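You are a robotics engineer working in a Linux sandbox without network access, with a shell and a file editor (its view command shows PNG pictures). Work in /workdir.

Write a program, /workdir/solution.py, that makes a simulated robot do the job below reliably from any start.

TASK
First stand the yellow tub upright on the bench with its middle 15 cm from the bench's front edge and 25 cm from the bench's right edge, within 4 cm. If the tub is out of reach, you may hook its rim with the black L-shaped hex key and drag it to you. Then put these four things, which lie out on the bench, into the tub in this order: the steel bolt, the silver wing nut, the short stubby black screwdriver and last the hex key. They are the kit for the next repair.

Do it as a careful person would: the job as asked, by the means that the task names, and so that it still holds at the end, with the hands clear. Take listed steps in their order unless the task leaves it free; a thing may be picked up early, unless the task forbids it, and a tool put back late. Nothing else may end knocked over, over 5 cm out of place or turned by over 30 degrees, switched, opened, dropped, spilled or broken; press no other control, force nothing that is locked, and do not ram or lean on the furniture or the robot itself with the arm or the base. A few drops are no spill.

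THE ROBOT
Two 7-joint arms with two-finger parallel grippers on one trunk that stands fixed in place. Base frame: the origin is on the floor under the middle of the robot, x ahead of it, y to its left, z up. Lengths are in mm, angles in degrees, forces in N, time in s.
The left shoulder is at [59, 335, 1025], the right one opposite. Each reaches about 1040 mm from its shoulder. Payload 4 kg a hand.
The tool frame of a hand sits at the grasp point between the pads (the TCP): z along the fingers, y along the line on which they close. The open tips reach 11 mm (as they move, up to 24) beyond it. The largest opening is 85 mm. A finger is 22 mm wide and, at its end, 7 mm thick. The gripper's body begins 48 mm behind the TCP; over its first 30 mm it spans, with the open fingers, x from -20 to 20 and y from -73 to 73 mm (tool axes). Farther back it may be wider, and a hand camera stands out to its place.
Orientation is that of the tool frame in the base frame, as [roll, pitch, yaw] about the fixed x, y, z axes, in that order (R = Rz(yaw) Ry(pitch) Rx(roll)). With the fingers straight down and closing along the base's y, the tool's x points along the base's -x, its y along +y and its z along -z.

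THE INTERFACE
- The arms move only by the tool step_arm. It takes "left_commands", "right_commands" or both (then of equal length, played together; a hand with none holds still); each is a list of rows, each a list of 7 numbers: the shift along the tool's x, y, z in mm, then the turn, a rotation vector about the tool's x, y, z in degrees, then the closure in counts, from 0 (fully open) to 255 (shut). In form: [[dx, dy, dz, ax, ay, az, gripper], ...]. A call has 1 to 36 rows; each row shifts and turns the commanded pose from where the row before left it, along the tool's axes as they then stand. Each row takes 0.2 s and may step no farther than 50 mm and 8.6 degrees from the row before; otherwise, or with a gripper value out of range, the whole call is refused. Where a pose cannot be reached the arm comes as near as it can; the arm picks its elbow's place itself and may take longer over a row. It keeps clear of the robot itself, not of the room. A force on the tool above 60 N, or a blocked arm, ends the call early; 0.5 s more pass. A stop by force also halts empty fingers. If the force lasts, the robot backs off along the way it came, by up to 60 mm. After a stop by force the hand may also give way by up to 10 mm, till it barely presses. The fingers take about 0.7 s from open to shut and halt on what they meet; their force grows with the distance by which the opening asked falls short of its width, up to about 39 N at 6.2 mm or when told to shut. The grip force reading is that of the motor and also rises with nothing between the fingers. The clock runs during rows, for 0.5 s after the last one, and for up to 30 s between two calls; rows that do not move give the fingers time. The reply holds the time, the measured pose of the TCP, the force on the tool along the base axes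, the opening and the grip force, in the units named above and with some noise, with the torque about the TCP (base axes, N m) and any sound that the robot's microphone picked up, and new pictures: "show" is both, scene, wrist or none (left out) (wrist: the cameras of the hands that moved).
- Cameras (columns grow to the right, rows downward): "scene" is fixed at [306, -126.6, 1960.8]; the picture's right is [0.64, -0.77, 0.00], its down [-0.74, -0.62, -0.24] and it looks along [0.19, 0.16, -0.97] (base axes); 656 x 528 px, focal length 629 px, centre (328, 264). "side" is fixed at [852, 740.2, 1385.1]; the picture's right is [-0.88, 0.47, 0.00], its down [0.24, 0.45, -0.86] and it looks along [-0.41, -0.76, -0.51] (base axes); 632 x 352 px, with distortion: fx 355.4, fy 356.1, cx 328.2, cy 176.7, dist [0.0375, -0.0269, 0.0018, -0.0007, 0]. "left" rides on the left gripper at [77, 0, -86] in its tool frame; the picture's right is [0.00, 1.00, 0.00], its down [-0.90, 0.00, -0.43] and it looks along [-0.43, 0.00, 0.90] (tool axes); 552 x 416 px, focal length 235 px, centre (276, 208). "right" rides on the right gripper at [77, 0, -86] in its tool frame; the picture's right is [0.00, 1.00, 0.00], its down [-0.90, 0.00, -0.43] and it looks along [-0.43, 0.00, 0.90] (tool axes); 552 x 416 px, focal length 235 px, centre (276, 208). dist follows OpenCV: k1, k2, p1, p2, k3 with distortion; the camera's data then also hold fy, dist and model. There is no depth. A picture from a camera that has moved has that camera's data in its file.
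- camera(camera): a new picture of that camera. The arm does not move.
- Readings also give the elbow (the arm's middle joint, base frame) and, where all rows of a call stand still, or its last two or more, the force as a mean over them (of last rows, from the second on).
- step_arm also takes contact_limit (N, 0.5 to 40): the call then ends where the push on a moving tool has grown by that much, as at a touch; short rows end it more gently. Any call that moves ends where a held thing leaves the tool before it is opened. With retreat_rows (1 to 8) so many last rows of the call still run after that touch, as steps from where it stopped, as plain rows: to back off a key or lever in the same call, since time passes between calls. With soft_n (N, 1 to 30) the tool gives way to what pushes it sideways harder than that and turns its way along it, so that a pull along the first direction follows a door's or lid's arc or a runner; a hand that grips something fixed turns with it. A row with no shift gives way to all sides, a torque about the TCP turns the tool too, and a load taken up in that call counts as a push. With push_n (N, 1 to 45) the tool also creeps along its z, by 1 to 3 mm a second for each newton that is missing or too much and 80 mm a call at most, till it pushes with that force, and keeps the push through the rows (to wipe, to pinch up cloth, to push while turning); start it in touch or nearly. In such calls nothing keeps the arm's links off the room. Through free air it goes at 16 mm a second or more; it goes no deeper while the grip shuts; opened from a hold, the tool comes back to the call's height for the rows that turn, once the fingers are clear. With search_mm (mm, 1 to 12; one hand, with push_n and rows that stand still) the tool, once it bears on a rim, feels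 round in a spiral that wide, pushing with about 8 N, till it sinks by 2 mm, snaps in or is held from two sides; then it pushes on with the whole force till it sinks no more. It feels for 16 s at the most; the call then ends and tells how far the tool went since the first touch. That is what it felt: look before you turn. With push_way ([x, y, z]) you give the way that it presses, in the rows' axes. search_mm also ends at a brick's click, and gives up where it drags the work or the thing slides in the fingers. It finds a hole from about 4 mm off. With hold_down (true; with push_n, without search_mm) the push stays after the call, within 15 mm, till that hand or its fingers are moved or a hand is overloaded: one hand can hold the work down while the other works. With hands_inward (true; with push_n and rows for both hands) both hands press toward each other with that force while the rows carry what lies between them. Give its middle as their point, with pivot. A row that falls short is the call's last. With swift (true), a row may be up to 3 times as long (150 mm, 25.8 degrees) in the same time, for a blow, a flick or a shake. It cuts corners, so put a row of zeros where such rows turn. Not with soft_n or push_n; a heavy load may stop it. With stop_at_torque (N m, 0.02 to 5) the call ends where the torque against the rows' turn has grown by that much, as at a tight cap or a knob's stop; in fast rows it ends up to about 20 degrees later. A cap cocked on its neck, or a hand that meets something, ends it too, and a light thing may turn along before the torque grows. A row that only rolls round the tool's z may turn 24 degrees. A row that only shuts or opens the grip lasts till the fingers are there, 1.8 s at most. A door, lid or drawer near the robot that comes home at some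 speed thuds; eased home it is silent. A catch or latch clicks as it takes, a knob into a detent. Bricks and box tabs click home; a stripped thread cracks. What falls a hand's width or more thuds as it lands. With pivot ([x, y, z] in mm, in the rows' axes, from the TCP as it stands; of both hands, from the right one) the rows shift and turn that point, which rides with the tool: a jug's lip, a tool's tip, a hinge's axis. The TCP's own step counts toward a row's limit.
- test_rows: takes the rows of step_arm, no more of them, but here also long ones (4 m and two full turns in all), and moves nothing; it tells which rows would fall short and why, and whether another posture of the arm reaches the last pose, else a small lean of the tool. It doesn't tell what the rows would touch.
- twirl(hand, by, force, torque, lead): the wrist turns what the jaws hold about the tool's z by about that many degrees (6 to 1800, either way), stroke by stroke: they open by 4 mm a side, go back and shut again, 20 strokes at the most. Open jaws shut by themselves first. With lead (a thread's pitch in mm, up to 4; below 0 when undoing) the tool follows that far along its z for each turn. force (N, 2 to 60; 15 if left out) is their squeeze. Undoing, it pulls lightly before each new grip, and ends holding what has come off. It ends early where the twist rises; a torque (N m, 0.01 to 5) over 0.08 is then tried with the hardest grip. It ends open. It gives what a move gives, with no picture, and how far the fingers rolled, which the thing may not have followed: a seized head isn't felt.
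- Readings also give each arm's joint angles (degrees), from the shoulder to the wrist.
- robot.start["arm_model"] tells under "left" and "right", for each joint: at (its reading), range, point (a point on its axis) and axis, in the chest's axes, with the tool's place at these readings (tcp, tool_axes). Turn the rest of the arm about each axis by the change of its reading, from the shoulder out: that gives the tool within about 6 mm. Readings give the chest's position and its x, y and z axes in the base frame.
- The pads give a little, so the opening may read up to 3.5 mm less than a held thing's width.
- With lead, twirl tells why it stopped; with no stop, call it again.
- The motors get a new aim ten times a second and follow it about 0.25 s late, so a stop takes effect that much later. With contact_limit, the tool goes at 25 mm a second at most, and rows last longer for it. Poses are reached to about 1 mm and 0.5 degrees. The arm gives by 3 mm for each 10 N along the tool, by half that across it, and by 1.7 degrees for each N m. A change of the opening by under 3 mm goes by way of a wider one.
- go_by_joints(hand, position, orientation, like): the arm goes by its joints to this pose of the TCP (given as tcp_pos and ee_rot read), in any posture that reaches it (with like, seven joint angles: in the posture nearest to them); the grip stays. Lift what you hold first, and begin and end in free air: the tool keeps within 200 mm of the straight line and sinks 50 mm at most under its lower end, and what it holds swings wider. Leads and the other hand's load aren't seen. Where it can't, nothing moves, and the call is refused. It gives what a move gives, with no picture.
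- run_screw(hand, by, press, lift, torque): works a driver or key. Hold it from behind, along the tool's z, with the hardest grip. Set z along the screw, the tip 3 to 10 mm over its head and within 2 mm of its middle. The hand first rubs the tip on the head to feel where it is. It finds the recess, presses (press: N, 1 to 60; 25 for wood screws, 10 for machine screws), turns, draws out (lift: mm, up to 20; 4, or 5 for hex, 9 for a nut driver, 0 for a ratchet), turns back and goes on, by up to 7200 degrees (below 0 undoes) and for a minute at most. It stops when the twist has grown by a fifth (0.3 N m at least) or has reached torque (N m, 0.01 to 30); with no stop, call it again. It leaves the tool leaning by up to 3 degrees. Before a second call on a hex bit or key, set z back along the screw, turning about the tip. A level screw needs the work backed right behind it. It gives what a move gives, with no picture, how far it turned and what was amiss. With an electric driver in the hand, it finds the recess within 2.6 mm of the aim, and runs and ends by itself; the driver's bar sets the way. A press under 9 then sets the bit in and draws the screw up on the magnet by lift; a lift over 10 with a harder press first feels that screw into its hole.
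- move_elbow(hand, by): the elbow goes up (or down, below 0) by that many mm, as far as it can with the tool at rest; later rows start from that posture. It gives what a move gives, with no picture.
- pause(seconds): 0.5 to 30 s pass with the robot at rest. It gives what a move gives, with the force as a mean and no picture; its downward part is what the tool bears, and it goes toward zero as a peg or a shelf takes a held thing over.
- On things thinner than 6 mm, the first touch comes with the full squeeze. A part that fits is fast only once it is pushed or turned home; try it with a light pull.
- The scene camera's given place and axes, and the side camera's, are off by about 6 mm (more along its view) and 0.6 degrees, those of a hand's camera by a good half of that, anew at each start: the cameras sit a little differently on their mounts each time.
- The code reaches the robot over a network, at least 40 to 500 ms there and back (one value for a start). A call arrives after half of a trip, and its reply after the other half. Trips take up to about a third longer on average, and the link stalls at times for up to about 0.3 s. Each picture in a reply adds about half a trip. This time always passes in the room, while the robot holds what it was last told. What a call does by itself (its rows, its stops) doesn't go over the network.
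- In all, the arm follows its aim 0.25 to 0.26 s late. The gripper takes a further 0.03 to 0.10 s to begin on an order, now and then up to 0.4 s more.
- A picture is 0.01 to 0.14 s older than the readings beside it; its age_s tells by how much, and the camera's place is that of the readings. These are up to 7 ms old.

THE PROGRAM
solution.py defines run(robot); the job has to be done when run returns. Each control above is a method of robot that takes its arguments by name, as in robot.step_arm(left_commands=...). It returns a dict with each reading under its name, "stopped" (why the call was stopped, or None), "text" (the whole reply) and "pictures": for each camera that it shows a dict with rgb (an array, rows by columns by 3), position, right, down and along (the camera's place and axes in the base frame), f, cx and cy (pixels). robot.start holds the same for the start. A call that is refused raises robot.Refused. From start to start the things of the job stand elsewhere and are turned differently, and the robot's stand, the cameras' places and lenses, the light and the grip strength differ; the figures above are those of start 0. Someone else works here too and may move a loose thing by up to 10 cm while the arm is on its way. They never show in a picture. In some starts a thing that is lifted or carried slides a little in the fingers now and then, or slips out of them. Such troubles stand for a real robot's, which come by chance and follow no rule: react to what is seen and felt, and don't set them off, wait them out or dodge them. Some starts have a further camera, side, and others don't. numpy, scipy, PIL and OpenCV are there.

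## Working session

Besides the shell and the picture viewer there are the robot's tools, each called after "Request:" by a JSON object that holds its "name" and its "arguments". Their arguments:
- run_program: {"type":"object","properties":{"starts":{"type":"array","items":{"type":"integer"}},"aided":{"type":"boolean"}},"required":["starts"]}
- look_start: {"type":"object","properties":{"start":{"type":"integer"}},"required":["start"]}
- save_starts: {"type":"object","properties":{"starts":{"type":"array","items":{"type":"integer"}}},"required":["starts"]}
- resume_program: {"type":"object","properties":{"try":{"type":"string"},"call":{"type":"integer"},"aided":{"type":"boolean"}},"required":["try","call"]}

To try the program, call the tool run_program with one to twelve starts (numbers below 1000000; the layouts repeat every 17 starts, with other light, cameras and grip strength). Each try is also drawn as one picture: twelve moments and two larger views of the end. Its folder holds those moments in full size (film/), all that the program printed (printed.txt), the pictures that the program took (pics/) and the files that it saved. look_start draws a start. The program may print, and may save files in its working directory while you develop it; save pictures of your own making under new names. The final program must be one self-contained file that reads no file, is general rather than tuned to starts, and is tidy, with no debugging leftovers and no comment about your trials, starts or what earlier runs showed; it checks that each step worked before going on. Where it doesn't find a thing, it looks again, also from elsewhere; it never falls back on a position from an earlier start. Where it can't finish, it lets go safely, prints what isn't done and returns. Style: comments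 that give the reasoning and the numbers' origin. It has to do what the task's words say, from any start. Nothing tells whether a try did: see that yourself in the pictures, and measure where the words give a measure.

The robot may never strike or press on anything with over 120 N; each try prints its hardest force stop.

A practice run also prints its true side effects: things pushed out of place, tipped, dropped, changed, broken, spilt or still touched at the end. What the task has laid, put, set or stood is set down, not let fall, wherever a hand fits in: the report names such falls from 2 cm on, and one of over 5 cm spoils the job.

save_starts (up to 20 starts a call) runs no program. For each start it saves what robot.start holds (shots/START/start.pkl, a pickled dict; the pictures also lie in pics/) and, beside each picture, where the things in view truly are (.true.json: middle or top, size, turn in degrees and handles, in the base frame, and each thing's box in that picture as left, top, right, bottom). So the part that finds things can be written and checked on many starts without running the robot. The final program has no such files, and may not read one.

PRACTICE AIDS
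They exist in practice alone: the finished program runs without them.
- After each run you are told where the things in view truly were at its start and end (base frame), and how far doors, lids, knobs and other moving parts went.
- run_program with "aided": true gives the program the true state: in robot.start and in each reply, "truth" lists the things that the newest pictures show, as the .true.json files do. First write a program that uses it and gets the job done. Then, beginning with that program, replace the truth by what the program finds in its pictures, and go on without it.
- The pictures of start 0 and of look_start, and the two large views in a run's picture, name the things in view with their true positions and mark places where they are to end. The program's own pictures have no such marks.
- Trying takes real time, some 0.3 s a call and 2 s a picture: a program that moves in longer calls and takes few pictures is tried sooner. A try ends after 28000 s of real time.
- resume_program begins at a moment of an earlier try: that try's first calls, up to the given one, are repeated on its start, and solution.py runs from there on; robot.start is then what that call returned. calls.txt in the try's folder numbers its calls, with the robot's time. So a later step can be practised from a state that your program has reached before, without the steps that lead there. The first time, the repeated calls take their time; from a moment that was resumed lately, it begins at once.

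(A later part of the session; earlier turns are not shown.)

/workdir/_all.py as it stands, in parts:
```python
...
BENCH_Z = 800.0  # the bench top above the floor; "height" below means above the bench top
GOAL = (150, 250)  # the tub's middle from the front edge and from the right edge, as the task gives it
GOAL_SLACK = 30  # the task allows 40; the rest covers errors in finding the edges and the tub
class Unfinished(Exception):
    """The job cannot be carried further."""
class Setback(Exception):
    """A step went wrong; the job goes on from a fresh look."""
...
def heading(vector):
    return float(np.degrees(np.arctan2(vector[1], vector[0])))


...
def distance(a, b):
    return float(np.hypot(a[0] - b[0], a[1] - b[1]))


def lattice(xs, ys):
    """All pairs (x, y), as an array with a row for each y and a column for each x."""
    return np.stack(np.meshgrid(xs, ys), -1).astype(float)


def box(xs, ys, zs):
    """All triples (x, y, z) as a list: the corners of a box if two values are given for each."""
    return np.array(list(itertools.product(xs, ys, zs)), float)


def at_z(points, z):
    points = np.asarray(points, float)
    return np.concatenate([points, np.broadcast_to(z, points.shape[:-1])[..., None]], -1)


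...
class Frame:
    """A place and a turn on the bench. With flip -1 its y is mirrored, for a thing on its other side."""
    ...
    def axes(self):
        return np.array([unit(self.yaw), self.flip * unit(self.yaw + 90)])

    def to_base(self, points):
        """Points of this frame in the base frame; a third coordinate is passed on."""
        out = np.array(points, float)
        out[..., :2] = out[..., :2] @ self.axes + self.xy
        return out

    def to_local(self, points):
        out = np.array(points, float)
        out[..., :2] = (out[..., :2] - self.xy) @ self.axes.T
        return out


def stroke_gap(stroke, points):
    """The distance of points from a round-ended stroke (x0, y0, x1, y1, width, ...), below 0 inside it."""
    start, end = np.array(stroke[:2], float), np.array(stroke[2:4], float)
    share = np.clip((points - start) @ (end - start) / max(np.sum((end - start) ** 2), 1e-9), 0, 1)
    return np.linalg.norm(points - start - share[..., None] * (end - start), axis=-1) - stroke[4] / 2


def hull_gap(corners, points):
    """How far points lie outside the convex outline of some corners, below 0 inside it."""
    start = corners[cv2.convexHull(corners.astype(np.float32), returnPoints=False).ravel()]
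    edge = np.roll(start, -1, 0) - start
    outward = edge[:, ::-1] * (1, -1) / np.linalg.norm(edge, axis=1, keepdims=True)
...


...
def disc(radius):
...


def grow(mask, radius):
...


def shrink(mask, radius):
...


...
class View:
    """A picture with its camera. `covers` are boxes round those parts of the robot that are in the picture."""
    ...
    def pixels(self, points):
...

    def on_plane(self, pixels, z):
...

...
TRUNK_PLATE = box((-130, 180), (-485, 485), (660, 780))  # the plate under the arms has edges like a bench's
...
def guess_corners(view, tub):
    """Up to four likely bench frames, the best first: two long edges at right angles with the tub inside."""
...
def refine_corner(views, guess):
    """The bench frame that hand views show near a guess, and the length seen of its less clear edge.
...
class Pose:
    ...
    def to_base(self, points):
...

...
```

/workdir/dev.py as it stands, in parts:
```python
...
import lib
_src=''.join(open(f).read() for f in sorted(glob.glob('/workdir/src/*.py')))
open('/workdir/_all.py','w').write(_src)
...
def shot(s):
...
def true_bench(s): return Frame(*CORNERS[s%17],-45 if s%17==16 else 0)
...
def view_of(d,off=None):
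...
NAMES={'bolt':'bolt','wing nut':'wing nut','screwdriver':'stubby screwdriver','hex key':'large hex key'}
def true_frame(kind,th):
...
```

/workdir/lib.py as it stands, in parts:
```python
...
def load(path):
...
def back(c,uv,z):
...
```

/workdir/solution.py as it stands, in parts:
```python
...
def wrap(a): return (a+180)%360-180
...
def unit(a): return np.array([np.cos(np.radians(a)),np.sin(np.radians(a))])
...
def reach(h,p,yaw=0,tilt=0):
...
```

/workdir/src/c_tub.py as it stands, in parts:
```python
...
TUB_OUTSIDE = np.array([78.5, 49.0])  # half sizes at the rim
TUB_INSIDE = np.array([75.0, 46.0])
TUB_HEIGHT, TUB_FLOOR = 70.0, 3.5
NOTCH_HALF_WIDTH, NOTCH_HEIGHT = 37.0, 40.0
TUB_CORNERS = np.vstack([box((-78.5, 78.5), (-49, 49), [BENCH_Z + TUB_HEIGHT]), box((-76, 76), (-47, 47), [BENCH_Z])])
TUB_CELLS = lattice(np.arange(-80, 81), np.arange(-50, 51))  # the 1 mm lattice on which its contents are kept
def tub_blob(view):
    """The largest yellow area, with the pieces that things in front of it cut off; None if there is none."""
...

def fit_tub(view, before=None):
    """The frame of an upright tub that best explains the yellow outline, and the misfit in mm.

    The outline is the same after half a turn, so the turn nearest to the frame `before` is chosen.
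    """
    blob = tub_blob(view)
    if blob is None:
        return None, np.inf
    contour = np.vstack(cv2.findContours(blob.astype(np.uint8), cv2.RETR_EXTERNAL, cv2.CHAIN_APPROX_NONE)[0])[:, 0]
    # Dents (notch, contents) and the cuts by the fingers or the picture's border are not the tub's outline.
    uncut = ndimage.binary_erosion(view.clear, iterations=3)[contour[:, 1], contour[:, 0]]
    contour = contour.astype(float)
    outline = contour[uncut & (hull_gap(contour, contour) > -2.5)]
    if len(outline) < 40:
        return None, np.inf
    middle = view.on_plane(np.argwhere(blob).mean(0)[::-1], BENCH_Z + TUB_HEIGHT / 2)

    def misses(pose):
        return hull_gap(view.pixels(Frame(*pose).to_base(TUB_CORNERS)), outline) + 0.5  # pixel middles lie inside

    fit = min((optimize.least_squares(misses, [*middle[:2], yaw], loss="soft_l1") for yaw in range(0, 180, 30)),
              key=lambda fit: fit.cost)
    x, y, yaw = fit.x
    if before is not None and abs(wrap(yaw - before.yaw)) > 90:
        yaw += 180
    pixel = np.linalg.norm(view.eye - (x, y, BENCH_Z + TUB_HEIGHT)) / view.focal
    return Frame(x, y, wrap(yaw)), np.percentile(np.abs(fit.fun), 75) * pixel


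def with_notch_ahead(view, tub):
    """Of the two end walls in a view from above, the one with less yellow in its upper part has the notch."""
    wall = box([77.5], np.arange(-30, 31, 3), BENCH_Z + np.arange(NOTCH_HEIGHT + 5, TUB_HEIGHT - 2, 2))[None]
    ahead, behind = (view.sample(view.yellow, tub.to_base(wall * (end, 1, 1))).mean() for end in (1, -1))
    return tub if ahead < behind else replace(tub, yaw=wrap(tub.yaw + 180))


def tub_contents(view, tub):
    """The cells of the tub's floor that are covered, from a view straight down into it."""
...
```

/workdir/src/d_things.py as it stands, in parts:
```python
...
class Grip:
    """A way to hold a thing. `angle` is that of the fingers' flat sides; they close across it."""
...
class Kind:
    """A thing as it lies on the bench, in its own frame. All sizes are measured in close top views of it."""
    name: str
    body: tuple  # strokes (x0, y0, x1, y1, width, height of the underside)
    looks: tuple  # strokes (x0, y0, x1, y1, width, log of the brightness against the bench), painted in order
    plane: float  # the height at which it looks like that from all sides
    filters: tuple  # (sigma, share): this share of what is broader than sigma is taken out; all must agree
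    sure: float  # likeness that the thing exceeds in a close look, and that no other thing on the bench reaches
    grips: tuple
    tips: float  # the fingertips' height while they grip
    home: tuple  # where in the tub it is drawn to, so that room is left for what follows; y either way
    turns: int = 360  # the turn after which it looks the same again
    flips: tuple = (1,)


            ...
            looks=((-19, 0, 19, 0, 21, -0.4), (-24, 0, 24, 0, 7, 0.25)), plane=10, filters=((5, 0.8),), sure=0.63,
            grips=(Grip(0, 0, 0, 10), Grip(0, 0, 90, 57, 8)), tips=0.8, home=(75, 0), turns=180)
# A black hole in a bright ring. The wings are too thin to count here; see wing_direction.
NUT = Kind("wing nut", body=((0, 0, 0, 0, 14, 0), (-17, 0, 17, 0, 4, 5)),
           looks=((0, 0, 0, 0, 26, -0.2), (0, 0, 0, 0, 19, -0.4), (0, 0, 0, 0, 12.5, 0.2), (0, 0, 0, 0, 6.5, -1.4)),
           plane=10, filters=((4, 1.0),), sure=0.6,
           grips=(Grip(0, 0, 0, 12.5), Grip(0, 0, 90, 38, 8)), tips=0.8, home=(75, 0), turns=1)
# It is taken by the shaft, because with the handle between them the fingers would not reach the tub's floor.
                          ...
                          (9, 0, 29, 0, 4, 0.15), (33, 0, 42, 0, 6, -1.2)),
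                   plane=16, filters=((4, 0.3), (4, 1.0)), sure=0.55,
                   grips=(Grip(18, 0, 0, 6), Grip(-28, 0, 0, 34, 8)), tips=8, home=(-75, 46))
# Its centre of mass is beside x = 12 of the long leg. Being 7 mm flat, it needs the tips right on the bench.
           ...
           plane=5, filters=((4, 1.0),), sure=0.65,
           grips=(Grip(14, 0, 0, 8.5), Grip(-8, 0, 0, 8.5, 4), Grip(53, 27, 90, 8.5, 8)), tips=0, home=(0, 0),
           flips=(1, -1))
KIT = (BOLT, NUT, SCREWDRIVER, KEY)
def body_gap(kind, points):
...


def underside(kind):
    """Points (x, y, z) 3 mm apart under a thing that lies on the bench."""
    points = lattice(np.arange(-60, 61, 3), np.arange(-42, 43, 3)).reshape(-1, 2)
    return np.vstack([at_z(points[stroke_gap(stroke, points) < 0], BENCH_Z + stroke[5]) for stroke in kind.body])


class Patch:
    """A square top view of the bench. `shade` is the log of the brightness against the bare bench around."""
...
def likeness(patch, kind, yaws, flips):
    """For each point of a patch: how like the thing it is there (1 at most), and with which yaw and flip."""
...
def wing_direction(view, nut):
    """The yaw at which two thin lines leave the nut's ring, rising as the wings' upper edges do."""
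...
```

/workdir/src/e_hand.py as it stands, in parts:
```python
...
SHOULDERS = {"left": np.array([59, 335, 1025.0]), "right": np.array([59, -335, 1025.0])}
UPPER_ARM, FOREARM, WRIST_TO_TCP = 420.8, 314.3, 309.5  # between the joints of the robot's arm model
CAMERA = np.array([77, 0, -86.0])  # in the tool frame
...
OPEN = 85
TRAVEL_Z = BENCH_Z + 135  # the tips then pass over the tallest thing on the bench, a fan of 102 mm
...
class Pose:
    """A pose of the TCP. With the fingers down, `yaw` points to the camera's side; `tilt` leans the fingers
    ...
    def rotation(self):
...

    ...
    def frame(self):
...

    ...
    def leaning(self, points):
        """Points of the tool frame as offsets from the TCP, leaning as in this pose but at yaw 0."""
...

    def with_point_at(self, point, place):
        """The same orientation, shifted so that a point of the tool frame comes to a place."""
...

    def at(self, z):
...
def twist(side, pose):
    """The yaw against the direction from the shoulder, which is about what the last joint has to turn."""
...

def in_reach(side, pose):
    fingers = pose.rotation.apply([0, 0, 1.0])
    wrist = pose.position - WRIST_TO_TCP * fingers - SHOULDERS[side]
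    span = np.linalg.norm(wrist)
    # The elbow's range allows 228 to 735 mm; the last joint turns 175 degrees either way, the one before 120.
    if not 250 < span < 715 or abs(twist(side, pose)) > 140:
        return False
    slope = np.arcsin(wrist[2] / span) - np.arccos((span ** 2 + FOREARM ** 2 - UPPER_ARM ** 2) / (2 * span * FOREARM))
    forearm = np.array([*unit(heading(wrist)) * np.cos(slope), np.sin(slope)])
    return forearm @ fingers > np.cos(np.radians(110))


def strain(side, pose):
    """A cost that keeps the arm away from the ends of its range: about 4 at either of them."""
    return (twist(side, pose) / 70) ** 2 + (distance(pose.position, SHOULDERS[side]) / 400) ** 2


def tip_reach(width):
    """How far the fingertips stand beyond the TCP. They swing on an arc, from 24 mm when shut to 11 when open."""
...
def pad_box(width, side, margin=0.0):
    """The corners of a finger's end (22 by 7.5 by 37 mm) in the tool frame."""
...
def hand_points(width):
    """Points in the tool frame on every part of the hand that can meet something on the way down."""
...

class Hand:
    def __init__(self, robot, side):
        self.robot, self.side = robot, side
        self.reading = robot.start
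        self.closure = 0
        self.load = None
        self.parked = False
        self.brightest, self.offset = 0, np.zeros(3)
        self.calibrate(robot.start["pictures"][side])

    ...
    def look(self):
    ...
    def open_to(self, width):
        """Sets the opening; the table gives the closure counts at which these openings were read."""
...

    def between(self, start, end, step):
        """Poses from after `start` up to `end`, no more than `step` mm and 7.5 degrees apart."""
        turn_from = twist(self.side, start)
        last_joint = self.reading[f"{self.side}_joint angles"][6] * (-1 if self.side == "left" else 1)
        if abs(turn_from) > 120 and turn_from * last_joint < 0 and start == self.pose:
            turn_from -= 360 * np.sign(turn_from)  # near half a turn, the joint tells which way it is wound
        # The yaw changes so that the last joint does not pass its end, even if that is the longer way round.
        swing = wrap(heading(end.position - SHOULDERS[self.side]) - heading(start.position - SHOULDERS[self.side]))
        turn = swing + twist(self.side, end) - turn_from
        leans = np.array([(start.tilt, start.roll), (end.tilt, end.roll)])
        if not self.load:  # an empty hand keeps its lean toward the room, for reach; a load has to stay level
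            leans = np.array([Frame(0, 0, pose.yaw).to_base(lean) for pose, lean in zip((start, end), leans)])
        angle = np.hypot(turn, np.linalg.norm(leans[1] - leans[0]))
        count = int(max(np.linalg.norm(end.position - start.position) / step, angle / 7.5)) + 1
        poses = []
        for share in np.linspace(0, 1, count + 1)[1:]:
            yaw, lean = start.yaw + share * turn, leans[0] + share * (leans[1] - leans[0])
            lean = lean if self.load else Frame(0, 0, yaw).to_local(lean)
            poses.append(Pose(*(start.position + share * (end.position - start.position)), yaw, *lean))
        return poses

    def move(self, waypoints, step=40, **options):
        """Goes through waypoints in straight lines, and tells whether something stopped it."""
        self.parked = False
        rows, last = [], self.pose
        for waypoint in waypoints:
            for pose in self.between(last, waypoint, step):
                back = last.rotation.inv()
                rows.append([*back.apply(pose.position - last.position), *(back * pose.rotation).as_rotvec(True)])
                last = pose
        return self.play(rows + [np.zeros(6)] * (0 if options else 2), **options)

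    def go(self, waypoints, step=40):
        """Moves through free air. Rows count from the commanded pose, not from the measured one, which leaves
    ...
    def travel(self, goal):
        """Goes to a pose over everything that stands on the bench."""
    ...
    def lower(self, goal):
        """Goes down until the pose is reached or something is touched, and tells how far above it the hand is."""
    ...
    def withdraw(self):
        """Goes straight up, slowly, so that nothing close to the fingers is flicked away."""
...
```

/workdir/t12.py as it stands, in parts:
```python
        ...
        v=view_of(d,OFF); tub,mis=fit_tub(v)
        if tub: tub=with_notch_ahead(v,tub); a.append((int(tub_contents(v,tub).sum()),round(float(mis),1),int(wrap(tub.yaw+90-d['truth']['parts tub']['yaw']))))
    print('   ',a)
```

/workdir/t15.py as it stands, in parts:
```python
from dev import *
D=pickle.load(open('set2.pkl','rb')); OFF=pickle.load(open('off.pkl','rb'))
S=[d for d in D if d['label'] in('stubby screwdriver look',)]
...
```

```bash
cd /workdir; cat > src/f_relief.py <<'E'


# ---------------------------------------------------------------------------------------------- what is in the way
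# Heights above the bench top are kept in cells of 2 mm. One picture cannot tell a height, so each thing is given
# that of the tallest thing of its breadth on this bench.

MAP = lattice(np.arange(-200, 1200, 2), np.arange(-1000, 1000, 2))
HEIGHT_BY_BREADTH = ((0, 18), (18, 34), (44, 105))  # bolt, screwdriver and fan
CABINET = 600  # from the front edge; the drawers hang over the bench from 620 on


def cells(points):
    """The numbers of the map's cells under points."""
    column, row = np.moveaxis(np.rint((np.asarray(points)[..., :2] - MAP[0, 0]) / 2).astype(int), -1, 0)
    return row * MAP.shape[1] + column


def heights_of(mask, step):
    return np.max([grow(shrink(mask, breadth / 2 / step), (breadth / 2 + 2) / step) * np.float32(height)
                   for breadth, height in HEIGHT_BY_BREADTH], 0)


def note_clutter(clutter, view, bench, centre, half):
    """Enters into a map what a view shows round a centre, the tub excepted."""
    patch = Patch(view, bench, np.round(centre / 2) * 2, half, 6, 2)
    # Stains and shadows are soft and at most 45 % darker than the bench, while things are sharp, dark or coloured.
    thin_dark = cv2.morphologyEx(patch.shade, cv2.MORPH_BLACKHAT, disc(3))
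    thin_bright = cv2.morphologyEx(patch.shade, cv2.MORPH_TOPHAT, disc(3))
    seen = shrink(patch.usable, 4)
    foreign = ((thin_dark > 0.3) | (thin_bright > 0.3) | (patch.shade < -0.6) | (patch.tint > 0.1)) & seen
    clutter.put(cells(patch.points[seen]), heights_of(foreign, 2)[seen], mode="clip")


def without(clutter, kind, thing):
    """A map with a thing and its blurred rim taken out."""
    near = np.abs(MAP - thing.xy).max(-1) < 90
    cleared = clutter.copy()
    cleared[near] *= body_gap(kind, thing.to_local(MAP[near])) > 8
    return cleared


def with_tub(clutter, tub, contents):
    """A map with the tub in it. Its walls are drawn 3 mm thicker each way, for the errors of camera and arm."""
    near = np.abs(MAP - tub.xy).max(-1) < 100
    points = tub.to_local(MAP[near])
    column, row = np.clip(np.rint(points - TUB_CELLS[0, 0]), 0, np.array(contents.shape[::-1]) - 1).astype(int).T
    floor = TUB_FLOOR + heights_of(contents, 1)[row, column]
    notch = (points[:, 0] > 0) & (np.abs(points[:, 1]) < NOTCH_HALF_WIDTH - 3)
    inside = (np.abs(points) < TUB_INSIDE - 3).all(1) & (points[:, 0] > LEDGE + 3 - TUB_INSIDE[0])
    tub_heights = np.where(inside, floor, np.where(notch, NOTCH_HEIGHT, TUB_HEIGHT))
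    heights = clutter.copy()
    heights[near] = np.where((np.abs(points) < TUB_OUTSIDE + 3).all(1), tub_heights, clutter[near])
    return heights


def lowest_z(heights, places, yaw, offsets):
    """How far down the TCP can go at each place before one of the points that ride with it meets something."""
    offsets = Frame(0, 0, yaw).to_base(offsets)
    under = cells(np.atleast_2d(places))[:, None] + cells(offsets + (*MAP[0, 0], 0))
    return BENCH_Z + (heights.take(under, mode="clip") - offsets[:, 2].astype(np.float32)).max(1)
E
sed -i 's/^NOTCH_HALF_WIDTH, NOTCH_HEIGHT = 37.0, 40.0/&\nLEDGE = 7.0  # it stands out from the inside of the wall opposite the notch/' src/c_tub.py
cat > t16.py <<'E'
from dev import *
D=pickle.load(open('set2.pkl','rb')); OFF=pickle.load(open('off.pkl','rb'))
ims=[]
for s in map(int,sys.argv[1:]):
    b=true_bench(s); C=np.zeros(MAP.shape[:2],np.float32); t0=time.time()
    for d in D:
        if d['start']==s and d['label']=='survey':
            v=view_of(d,OFF); note_clutter(C,v,b,v.eye[:2]-(30,0),190); th=d['truth']
    t=th['parts tub']; H=with_tub(C,Frame(*t['centre'][:2],t['yaw']-90),np.zeros(TUB_CELLS.shape[:2],bool))
    pts=b.to_base(lattice(np.arange(850,-30,-2),np.arange(640,-20,-2))[...,::-1])
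    im=cv2.applyColorMap((np.sqrt(H.take(cells(pts)))*24).astype(np.uint8),cv2.COLORMAP_VIRIDIS)
    cv2.putText(im,str(s),(5,18),0,0.6,(0,0,255),2); ims.append(im)
while len(ims)%3: ims.append(ims[0]*0)
cv2.imwrite('v/map.png',np.vstack([np.hstack(ims[i:i+3]) for i in range(0,len(ims),3)]))
E
python3 t16.py 0 1 2 3 4 5 6 7 8 9 10 11
```

```text
(no output)
```

View /workdir/v/map.png

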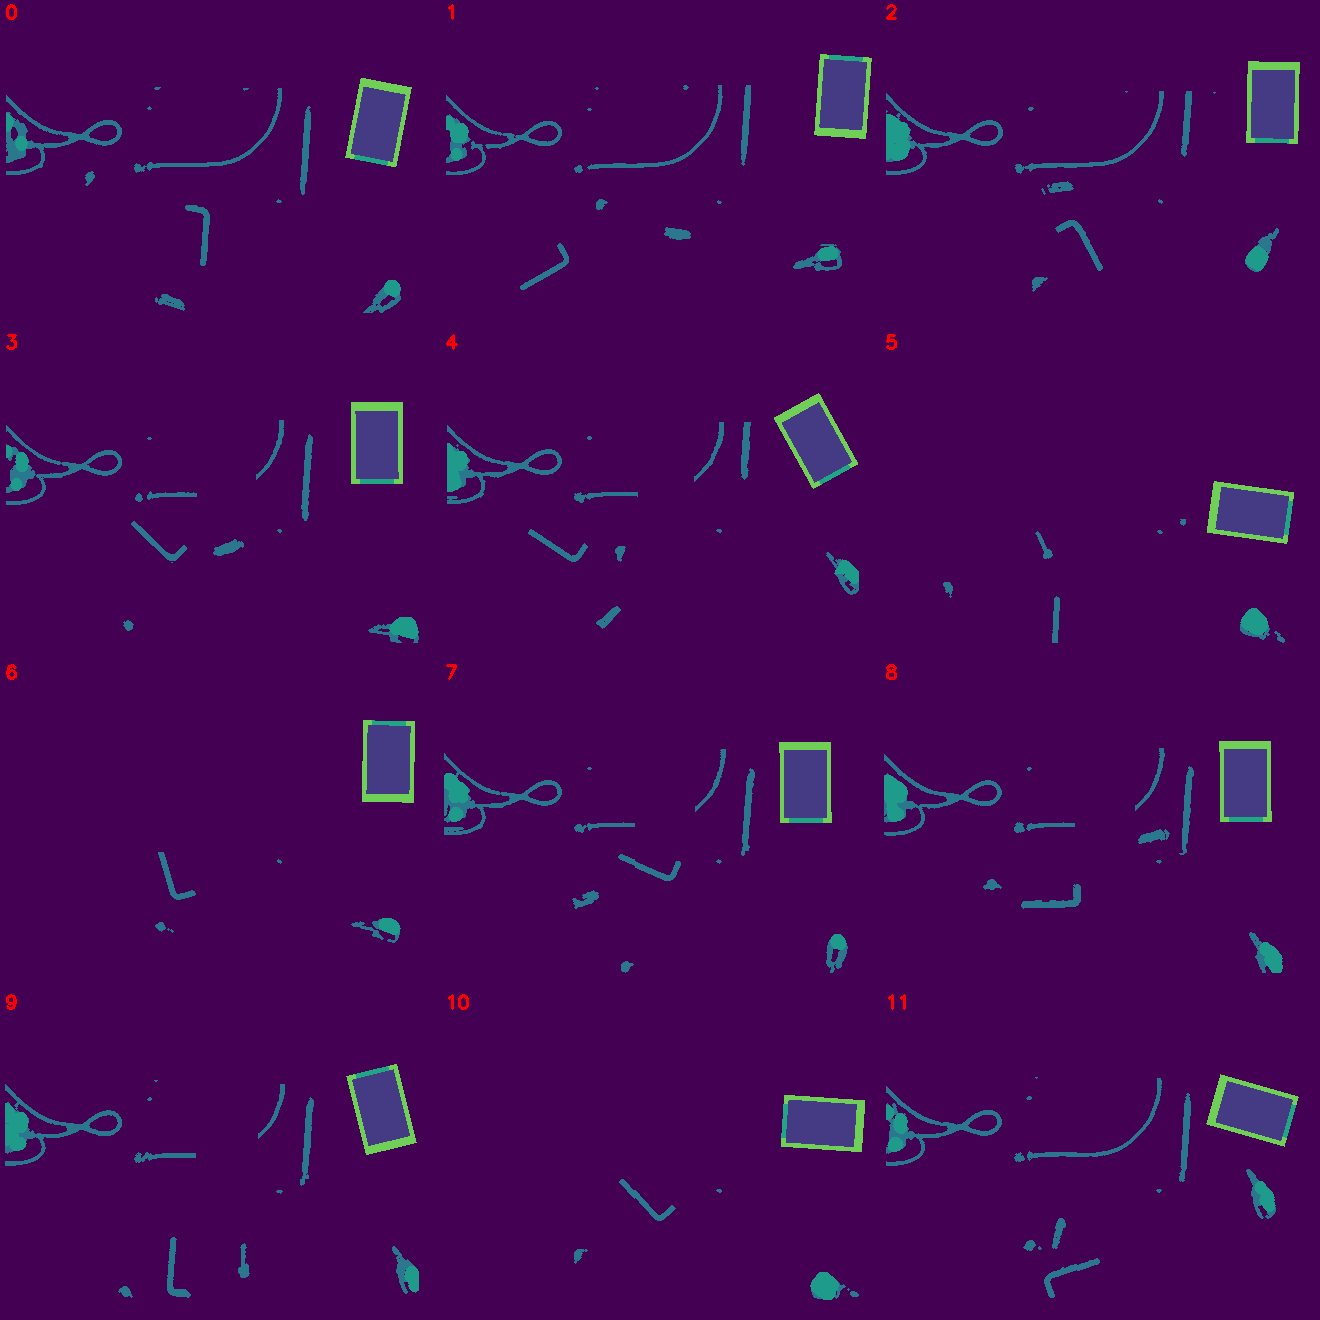

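```bash
cd /workdir; python3 - <<'E'
p='src/f_relief.py'; s=open(p).read()
s=s.replace("""    clutter.put(""","""    foreign = shrink(grow(foreign, 3), 3)  # highlights leave holes
    labels, _ = ndimage.label(foreign)
    foreign &= np.bincount(labels.ravel())[labels] > 20  # specks are marks in the bench top; the nut has 50 cells
    clutter.put(""")
open(p,'w').write(s)

p='src/d_things.py'; s=open(p).read()
s=s.replace("""    tips: float  # the fingertips' height while they grip
""","""    tips: tuple  # the fingertips' best height while they grip, and the greatest at which they still get hold
    area: float  # mm2 of the tub's floor that it newly covers at the least
""")
s=s.replace("tips=0.8, home=(75, 0), turns=180","tips=(1.5, 6), area=250, home=(75, 0),\n            turns=180")
s=s.replace("tips=0.8, home=(75, 0), turns=1)","tips=(1.5, 6), area=100, home=(75, 0),\n           turns=1)")
s=s.replace("tips=8, home=(-75, 46)","tips=(8, 14), area=600,\n                   home=(-75, 46)")
s=s.replace("tips=0, home=(0, 0),\n           flips","tips=(0, 1),\n           area=150, home=(0, 0), flips")
s=s.replace("sure=0.6,\n","sure=0.55,\n")
s=s.replace('''"""Points (x, y, z) 3 mm apart under a thing that lies on the bench."""''','''"""Points (x, y, z) 3 mm apart under a thing that lies on the bench, out to its outline or just beyond."""''')
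s=s.replace("stroke_gap(stroke, points) < 0], BENCH_Z","stroke_gap(stroke, points) < 2], BENCH_Z")
open(p,'w').write(s)

p='src/c_tub.py'; s=open(p).read()
old=s[s.index("def fit_tub"):s.index("def with_notch_ahead")]
new='''def tub_outline(view):
    """The pixels on the tub's outline, without its dents (notch, contents) and the cuts by fingers or border."""
    blob = tub_blob(view)
    if blob is None:
        return np.empty((0, 2))
    contour = np.vstack(cv2.findContours(blob.astype(np.uint8), cv2.RETR_EXTERNAL, cv2.CHAIN_APPROX_NONE)[0])[:, 0]
    uncut = ndimage.binary_erosion(view.clear, iterations=3)[contour[:, 1], contour[:, 0]]
    contour = contour.astype(float)
    return contour[uncut & (hull_gap(contour, contour) > -2.5)]


def overshoot(view, outline, tub):
    """By how many mm each pixel of an outline lies outside that of an upright tub in this frame."""
    pixel = ((tub.x, tub.y, BENCH_Z + TUB_HEIGHT) - view.eye) @ view.axes[2] / view.focal
    return (hull_gap(view.pixels(tub.to_base(TUB_CORNERS)), outline) + 0.5) * pixel  # pixel middles lie inside


def fit_tub(view):
    """The frame of an upright tub that best explains the yellow outline, but for half a turn, and the misfit."""
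    outline = tub_outline(view)
    if len(outline) < 40:
        return None, np.inf
    middle = view.on_plane((outline.min(0) + outline.max(0)) / 2, BENCH_Z + TUB_HEIGHT / 2)
    fits = [optimize.least_squares(lambda pose: overshoot(view, outline, Frame(*pose)), [*middle[:2], yaw],
                                   loss="soft_l1") for yaw in range(0, 180, 30)]
    best = min(fits, key=lambda fit: fit.cost)
    return Frame(*best.x), np.percentile(np.abs(best.fun), 75)


def tub_has_moved(view, tub, slack):
    """Whether yellow shows where the tub cannot be. What hides a part of it cannot cause that."""
    outline = tub_outline(view)
    return len(outline) >= 40 and np.percentile(overshoot(view, outline, tub), 90) > slack


'''
s=s.replace(old,new)
open(p,'w').write(s)

p='src/e_hand.py'; s=open(p).read()
old=s[s.index("def in_reach"):s.index("def strain")]
new='''def in_reach(side, pose):
    """Whether an arm can take a pose, and also come down into it from the travelling height."""
    fingers = pose.rotation.apply([0, 0, 1.0])
    for z in (pose.z, max(pose.z, TRAVEL_Z)):
        wrist = pose.at(z).position - WRIST_TO_TCP * fingers - SHOULDERS[side]
        span = np.linalg.norm(wrist)
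        # The elbow's range allows 228 to 735 mm; the last joint turns 175 degrees either way, the one before 117.
        if not 250 < span < 720 or abs(twist(side, pose)) > 140:
            return False
        bend = np.arccos((span ** 2 + FOREARM ** 2 - UPPER_ARM ** 2) / (2 * span * FOREARM))
        slope = np.arcsin(wrist[2] / span) - bend
        if np.array([*unit(heading(wrist)) * np.cos(slope), np.sin(slope)]) @ fingers < np.cos(np.radians(110)):
            return False
    return True


'''
s=s.replace(old,new)
s=s.replace('''    def between(self''','''    def grip(self, load):
        """Shuts the fingers. The width at which they halt tells whether they have what they were meant to."""
        opening = self.width
        self.open_to(0)
        # The pads give, and round things settle between them, by up to 1.5 mm and a twentieth.
        if abs(self.width - load.width) > 1.5 + load.width / 20:
            found = self.width
            self.open_to(opening)
            raise Setback(f"the fingers halted at {found} mm instead of {load.width} mm")
        self.load = load

    def between(self''')
s=s.replace("def between(self, start, end, step):","def between(self, start, end, step, level):")
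s=s.replace('''"""Poses from after `start` up to `end`, no more than `step` mm and 7.5 degrees apart."""''',
'''"""Poses from after `start` up to `end`, no more than `step` mm and 7.5 degrees apart.

        With `level` the lean turns with the hand, as a load needs it; else it keeps its way in the room, for reach.
        """''')
s=s.replace("        if not self.load:  # an empty hand keeps its lean toward the room, for reach; a load has to stay level\n","        if not level:\n")
s=s.replace("lean = lean if self.load else","lean = lean if level else")
s=s.replace("self.between(last, waypoint, step):","self.between(last, waypoint, step, level=self.load is not None):")
s=s.replace('''class Hand:
''','''@dataclass(frozen=True, eq=False)
class Load:
    """What a hand holds. It stays as level as it lay, so the hand's lean is that of the grasp throughout."""
    width: float  # between the pads
    points: np.ndarray  # under it, as offsets from the TCP at yaw 0
    rest_z: float  # of the TCP, when the load lies on the bench

    @classmethod
    def of(cls, points, grasp, width):
        return cls(width, grasp.frame.to_local(points) - (0, 0, grasp.z), grasp.z)


class Hand:
''')
open(p,'w').write(s)
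E
cat > src/g_plans.py <<'E'


# ---------------------------------------------------------------------------------------------- plans
# Costs are roughly in mm of height from which a thing would be let go, so that they can be added.

TUB_GRIPS = ([Grip(x, y, 0, 3, abs(x) / 25) for x in range(-50, 51, 25) for y in (-47.5, 47.5)]
             + [Grip(x, y, 90, 3, 4) for x in (-77, 77) for y in (-20, 0, 20)])
TUB_OPENING = 36
LET_GO = 9  # by how much the fingers open to let a thing go
HIGHEST_RELEASE = 40  # of a thing's underside: on top of the screwdriver, and no higher than the notch


@dataclass(frozen=True, eq=False)
class Plan:
    cost: float
    hand: Hand
    grasp: Pose
    opening: float
    load: Load
    release: Pose = None


def viewpoint(side, target, span):
    """The least strained pose that shows a point from a distance, with its cost; None if it is out of reach.

    The point is seen 12 degrees off the fingers' direction, where it is in the middle of what they leave free.
    """
    sight = CAMERA + span * np.array([-np.sin(np.radians(12)), 0, np.cos(np.radians(12))])
    options = []
    for turn, tilt in itertools.product((0, -60, 60, -120, 120), (12, 0, 20, 28, 36, 44, 52)):
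        pose = Pose(0, 0, 0, heading(target - SHOULDERS[side]) + turn, tilt).with_point_at(sight, target)
        pose = pose.at(max(pose.z, TRAVEL_Z))
        if in_reach(side, pose):
            options.append((strain(side, pose) + abs(tilt - 12) / 4, pose))
    return min(options, key=lambda option: option[0], default=None)


def can_carry(hand, start, end):
    return all(in_reach(hand.side, pose) for pose in hand.between(start, end, 40, level=True))


def tub_grasps(hands, tub, heights):
    """Ways to pinch a wall of the tub, the best first. Leaning within the wall's plane adds up to 240 mm of reach."""
    bottom = tub.to_base(box(np.linspace(-79, 79, 21), np.linspace(-49, 49, 13), [BENCH_Z]))
    plans = []
    for hand, grip, turn, tilt in itertools.product(hands, TUB_GRIPS, (0, 180), range(-50, 51, 10)):
        top = NOTCH_HEIGHT if grip.x > TUB_INSIDE[0] else TUB_HEIGHT
        # With the pads' middle 22 mm under the rim, the wall can slide some way and still be held.
        aim = (*tub.to_base([grip.x, grip.y]), BENCH_Z + top - 22)
        pose = Pose(0, 0, 0, tub.yaw + grip.angle + turn, tilt).with_point_at((0, 0, tip_reach(0) - 18), aim)
        if in_reach(hand.side, pose):
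            free_z = lowest_z(heights, pose.position, pose.yaw, pose.leaning(hand_points(TUB_OPENING)))[0] + 3
            short = max(free_z - pose.z, 0)
            if short < 16:
                pose = pose.at(pose.z + short)
                cost = grip.cost + abs(tilt) / 8 + short / 4 + strain(hand.side, pose)
                plans.append(Plan(cost, hand, pose, TUB_OPENING, Load.of(bottom, pose, grip.width)))
    return sorted(plans, key=lambda plan: plan.cost)


def tub_places(bench, clutter, things):
    """For each turn of the tub its best free place at the goal, as (cost, frame).

    The task leaves the turn free. It is used, with up to 20 mm of the tolerance, to leave the fingers room round
    the `things` (points) that are still to be picked up: 65 mm, which is half of the hand's breadth at the rim.
    """
    footprint = box(np.linspace(-85, 85, 43), np.linspace(-55, 55, 28), [0])
    shifts = lattice(np.arange(-20, 21, 5), np.arange(-20, 21, 5)).reshape(-1, 2)
    shifts = shifts[np.linalg.norm(shifts, axis=1) <= 20]
    middles = bench.to_base(GOAL + shifts)
    places = []
    for yaw in bench.yaw + np.arange(0, 360, 10):
        free = lowest_z(clutter, middles, yaw, footprint) <= BENCH_Z
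        beyond = np.abs(Frame(0, 0, yaw).to_local(things[:, :2] - middles[:, None])) - TUB_OUTSIDE
        room = np.linalg.norm(np.maximum(beyond, 0), axis=-1).min(1, initial=65)
        costs = np.where(free, np.linalg.norm(shifts, axis=1) / 5 + (65 - room) / 2, np.inf)
        if free.any():
            places.append((costs.min(), Frame(*middles[costs.argmin()], yaw)))
    return places


def plan_tub(grasps, tub, places):
    """The best pair of grasp and place that one hand can join; None if there is none."""
    plans = []
    for plan, (cost, place) in itertools.product(grasps[:30], places):
        x, y = place.to_base(tub.to_local(plan.grasp.frame.xy))
        release = replace(plan.grasp, x=x, y=y, yaw=plan.grasp.yaw + place.yaw - tub.yaw)
        cost += plan.cost + strain(plan.hand.side, release) + abs(wrap(place.yaw - tub.yaw)) / 90
        plans.append(replace(plan, cost=cost, release=release))
    plans.sort(key=lambda plan: plan.cost)
    return next((plan for plan in plans if can_carry(plan.hand, plan.grasp, plan.release)), None)


def thing_grasps(hands, kind, thing, heights):
    """Ways to take a thing from the bench without touching anything else, the best first."""
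    points = thing.to_base(underside(kind))
    leans = itertools.product((0, -12, 12, -25, 25, -38, 38), (0, -12, 12, -25, 25))
    plans = []
    for hand, grip, turn, (tilt, roll) in itertools.product(hands, kind.grips, (0, 180), list(leans)):
        # A tilted pad has only one corner down at the thing, so the aim shifts toward that corner.
        pose = Pose(0, 0, 0, thing.yaw + thing.flip * grip.angle + turn, tilt, roll)
        pose = pose.with_point_at((-0.18 * tilt, 0, tip_reach(grip.width)), (*thing.to_base([grip.x, grip.y]), 0))
        pads = np.vstack([pad_box(grip.width, side) for side in (-1, 1)])
        pose = pose.at(BENCH_Z + kind.tips[0] - pose.leaning(pads)[:, 2].min())
        upper_pad = kind.tips[0] + (grip.width + 7.5) * abs(np.sin(np.radians(roll)))
        if upper_pad > kind.tips[1] or not in_reach(hand.side, pose):
            continue
        for spare, tightness in ((20, 0), (11, 5)):
            opening = grip.width + spare
            swept = box(np.linspace(-11, 11, 7), np.linspace(-opening / 2, opening / 2, 9), [tip_reach(opening)])
            offsets = pose.leaning(np.vstack([hand_points(opening), swept]))
            short = max(lowest_z(heights, pose.position, pose.yaw, offsets)[0] - pose.z, 0)
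            if upper_pad + short <= kind.tips[1]:
                grasp = pose.at(pose.z + short)
                cost = grip.cost + tightness + abs(tilt) / 6 + abs(roll) / 3 + strain(hand.side, pose)
                plans.append(Plan(cost, hand, grasp, opening, Load.of(points, grasp, grip.width)))
                break
    return sorted(plans, key=lambda plan: plan.cost)


def with_release(plan, kind, tub, heights):
    """The plan completed by the place and turn at which the thing gets lowest into the tub, if there is any."""
    places = MAP[::2, ::2][np.abs(MAP[::2, ::2] - tub.xy).max(-1) < 90]
    places = places[(np.abs(tub.to_local(places)) < TUB_INSIDE - 8).all(1)]
    hand = plan.grasp.leaning(hand_points(plan.load.width + LET_GO))
    options = []
    for yaw in tub.yaw + np.arange(0, 360, 10):
        load_z = lowest_z(heights, places, yaw, plan.load.points)
        fits = load_z < plan.load.rest_z + HIGHEST_RELEASE
        if fits.any():
            z = np.maximum(load_z[fits], lowest_z(heights, places[fits], yaw, hand))
            x, y = tub.to_local(places[fits] + Frame(0, 0, yaw).to_base(plan.load.points[:, :2].mean(0))).T
            costs = z - plan.load.rest_z + np.hypot(x - kind.home[0], np.abs(y) - kind.home[1]) / 4
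            best = costs.argmin()
            release = Pose(*places[fits][best], z[best], yaw, plan.grasp.tilt, plan.grasp.roll)
            if release.z < plan.load.rest_z + HIGHEST_RELEASE:
                options.append((plan.cost + costs[best] + strain(plan.hand.side, release), release))
    for cost, release in sorted(options, key=lambda option: option[0]):
        if can_carry(plan.hand, plan.grasp, release):
            return replace(plan, cost=cost, release=release)
    return replace(plan, cost=plan.cost + 1000)


def free_spot(hand, bench, heights):
    """A pose that lays a hand's load on the bench with room all round, as near to the goal as that allows."""
    start, goal = hand.pose, bench.to_base(GOAL)
    spots = bench.to_base(lattice(np.arange(80, 400, 15), np.arange(80, 700, 15))).reshape(-1, 2)
    spots = sorted((spot for spot in spots if distance(spot, goal) > 190), key=lambda spot: distance(spot, goal))
    for room in (50, 20):
        roomy = cv2.dilate(heights, disc(room / 2))
        for spot in spots:
            yaw = heading(spot - SHOULDERS[hand.side][:2]) + twist(hand.side, start)
            pose = Pose(*spot, hand.load.rest_z, yaw, start.tilt, start.roll)
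            if lowest_z(roomy, spot, yaw, hand.load.points)[0] < pose.z + 1 and can_carry(hand, start, pose):
                return pose
    return start.at(hand.load.rest_z)
E
cat > src/h_job.py <<'E'


# ---------------------------------------------------------------------------------------------- the job

# Points in the bench's frame to look down on. The first two show both edges; the later ones also the things.
CORNER_LOOKS = ((130, 110), (330, 130))
FIRST_SURVEY = list(itertools.product((150, 370), (350,))) + [(370, 600), (150, 600)]
WIDE_SURVEY = [(x, y) for y in (30, 240, 460, 680, 900) for x in (60, 250, 440)]
FAR, CLOSE = 330, 235  # the camera's distance for a survey, and the least that keeps the hand at travelling height


class Job:
    def __init__(self, robot):
        self.robot = robot
        self.hands = [Hand(robot, side) for side in SHOULDERS]
        self.bench = self.tub = None
        self.scene_offset = np.zeros(3)
        self.clutter = np.zeros(MAP.shape[:2], np.float32)
        self.contents = np.zeros(TUB_CELLS.shape[:2], bool)
        self.leads = {kind: [] for kind in KIT}  # (likeness, frame) of what may be each thing, the best first
        self.to_pack = list(KIT)
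        self.on_its_way = False  # whether the next thing has been lifted since the last look into the tub
        self.over_tub = False  # whether it was over the tub when it left the fingers
        self.failed_grasps = []
        self.tub_stands = False

    @property
    def heights(self):
        """The map with the tub and the drawers in it."""
        heights = with_tub(self.clutter, self.tub, self.contents)
        heights[self.bench.to_local(MAP)[..., 0] > CABINET] = 400
        return heights

    def park(self, but=None):
        for hand in self.hands:
            if hand is not but:
                hand.park()

    # ------------------------------------------------------------------ looking

    def scene(self):
        view = View(self.robot.camera(camera="scene")["pictures"]["scene"], [TRUNK_PLATE])
        view.eye += self.scene_offset
        return view

    def look_at(self, place, height, span):
        """A view of a place from the hand that suits it best, or None if neither can get there."""
        options = [(viewpoint(hand.side, at_z(place, BENCH_Z + height), span), hand) for hand in self.hands]
        options = [(found[0] + 2 * hand.parked, found[1], hand) for found, hand in options if found]
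        if not options:
            return None
        _, pose, hand = min(options, key=lambda option: option[0])
        self.park(but=hand)
        hand.travel(pose)
        hand.open_to(OPEN)
        view = hand.look()
        if self.bench:
            note_clutter(self.clutter, view, self.bench, place, 0.6 * span)
        return view

    def spot_tub(self):
        """The tub as the scene camera sees it. If the parked hands hide it, they go farther back."""
        self.park()
        tub, misfit = fit_tub(self.scene())
        if misfit > 6:
            for hand in self.hands:
                hand.go([replace(hand.pose, x=60, y=hand.pose.y * 1.3, yaw=hand.pose.yaw * 2)])
            tub, misfit = fit_tub(self.scene())
        if tub is None:
            raise Unfinished("the tub is nowhere to be seen")
        return tub

    def find_bench(self):
        """The scene camera suggests corners, and a hand's camera tells which one is real and where exactly."""
        self.tub = self.spot_tub()
        checked = []
        for guess in guess_corners(self.scene(), self.tub.xy):
            places = guess.to_base(CORNER_LOOKS)
            views = [self.look_at(place, 0, FAR) for place in places]
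            if all(views):
                checked.append((*refine_corner(views, guess), views, places))
                if checked[-1][1] > 120:  # other edges at the bench's height add up to 100 mm at most
                    break
        bench, support, views, places = max(checked, key=lambda check: check[1], default=(None, 0, [], []))
        if support < 60:
            raise Setback("the bench's edges are not clear")
        self.bench = bench
        for view, place in zip(views, places):
            note_clutter(self.clutter, view, bench, place, 0.6 * FAR)
            self.note_leads(view, place, KIT)

    def note_leads(self, view, place, kinds):
        for kind in kinds:
            kept = []
            for lead in sorted(self.leads[kind] + sightings(view, self.bench, kind, place, 170, 2, 2),
                               key=lambda lead: -lead[0]):
                # Washers and gears lie at the back, out of the hands' reach; 0.3 is less than any true likeness.
                in_range = self.bench.to_local(lead[1].xy)[0] < CABINET - 70
                if lead[0] > 0.3 and in_range and all(distance(lead[1].xy, other.xy) > 50 for _, other in kept):
                    kept.append(lead)
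            self.leads[kind] = kept[:4]

    def survey(self, points, kinds):
        for place in self.bench.to_base(points):
            view = self.look_at(place, 0, FAR)
            if view:
                self.note_leads(view, place, kinds)

    def look_into_tub(self):
        """Measures the tub's frame and its contents from above its middle, following it if it was moved."""
        for _ in range(4):
            view = self.look_at(self.tub.xy, TUB_HEIGHT / 2, CLOSE + 15)
            if view is None:
                raise Unfinished("the tub is out of reach")
            tub, misfit = fit_tub(view)
            if tub is None:
                self.tub = self.spot_tub()
            elif distance(tub.xy, self.tub.xy) > 30:
                self.tub = tub
            else:
                self.tub = with_notch_ahead(view, tub)
                self.contents = tub_contents(view, self.tub)
                return misfit
        raise Setback("the tub was not found where it was expected")

    def examine(self, kind, place):
        """The best match for a thing round a place, seen from right above it: (likeness, frame)."""
        for _ in range(3):
            view = self.look_at(place, kind.plane, CLOSE)
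            if view is None:
                return 0, None
            (score, thing), = sightings(view, self.bench, kind, place, 120, 1.5)
            if distance(thing.xy, place) < 35 or score < kind.sure - 0.2:
                break
            place = thing.xy
        (score, thing), = sightings(view, self.bench, kind, thing.xy, 5, 1, like=thing)
        return score, replace(thing, yaw=wing_direction(view, thing)) if kind is NUT else thing

    def find(self, kind):
        """A thing's frame, or None. If none of the leads is surely it, the whole bench is searched afresh."""
        doubtful = []
        for afresh in (False, True):
            if afresh:
                self.survey(WIDE_SURVEY, [kind])
            while self.leads[kind]:
                score, thing = self.examine(kind, self.leads[kind].pop(0)[1].xy)
                if score > kind.sure:
                    self.leads[kind].insert(0, (score, thing))
                    return thing
                doubtful.append((score, thing))
        # A poor match is worth a try, since the width between the fingers will tell before anything is lifted.
        score, thing = max(doubtful, key=lambda lead: lead[0], default=(0, None))
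        return thing if score > kind.sure - 0.15 else None

    # ------------------------------------------------------------------ handling

    def untried(self, plans):
        """Grasps in order of cost, with those like one that has failed put back."""
        def repeats(grasp):
            return sum(distance(grasp.position, failed.position) < 12 and abs(wrap(grasp.yaw - failed.yaw)) < 30
                       for failed in self.failed_grasps)

        return sorted((replace(plan, cost=plan.cost + 6 * repeats(plan.grasp)) for plan in plans),
                      key=lambda plan: plan.cost)

    def approach(self, plan, z):
        """Comes down on a grasp as far as z. The opening is set high up, and the lowering stops at a touch."""
        self.park(but=plan.hand)
        plan.hand.travel(plan.grasp.at(TRAVEL_Z))
        plan.hand.open_to(plan.opening)
        self.failed_grasps.append(plan.grasp)
        if plan.hand.lower(plan.grasp.at(z)) > 4:
            raise Setback("the fingers met something on the way down")

    def carry(self, hand, goal, heights, clearance):
        """Takes the load to above a pose, as low as the way allows, so that it does not fall far if it slips."""
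        start = hand.pose
        path = [start, *hand.between(start, goal.at(start.z), 20, level=True)]
        heights = cv2.dilate(heights, disc(7))  # the arm cuts corners by up to 14 mm
        offsets = np.vstack([hand.load.points, start.leaning(hand_points(hand.load.width))])
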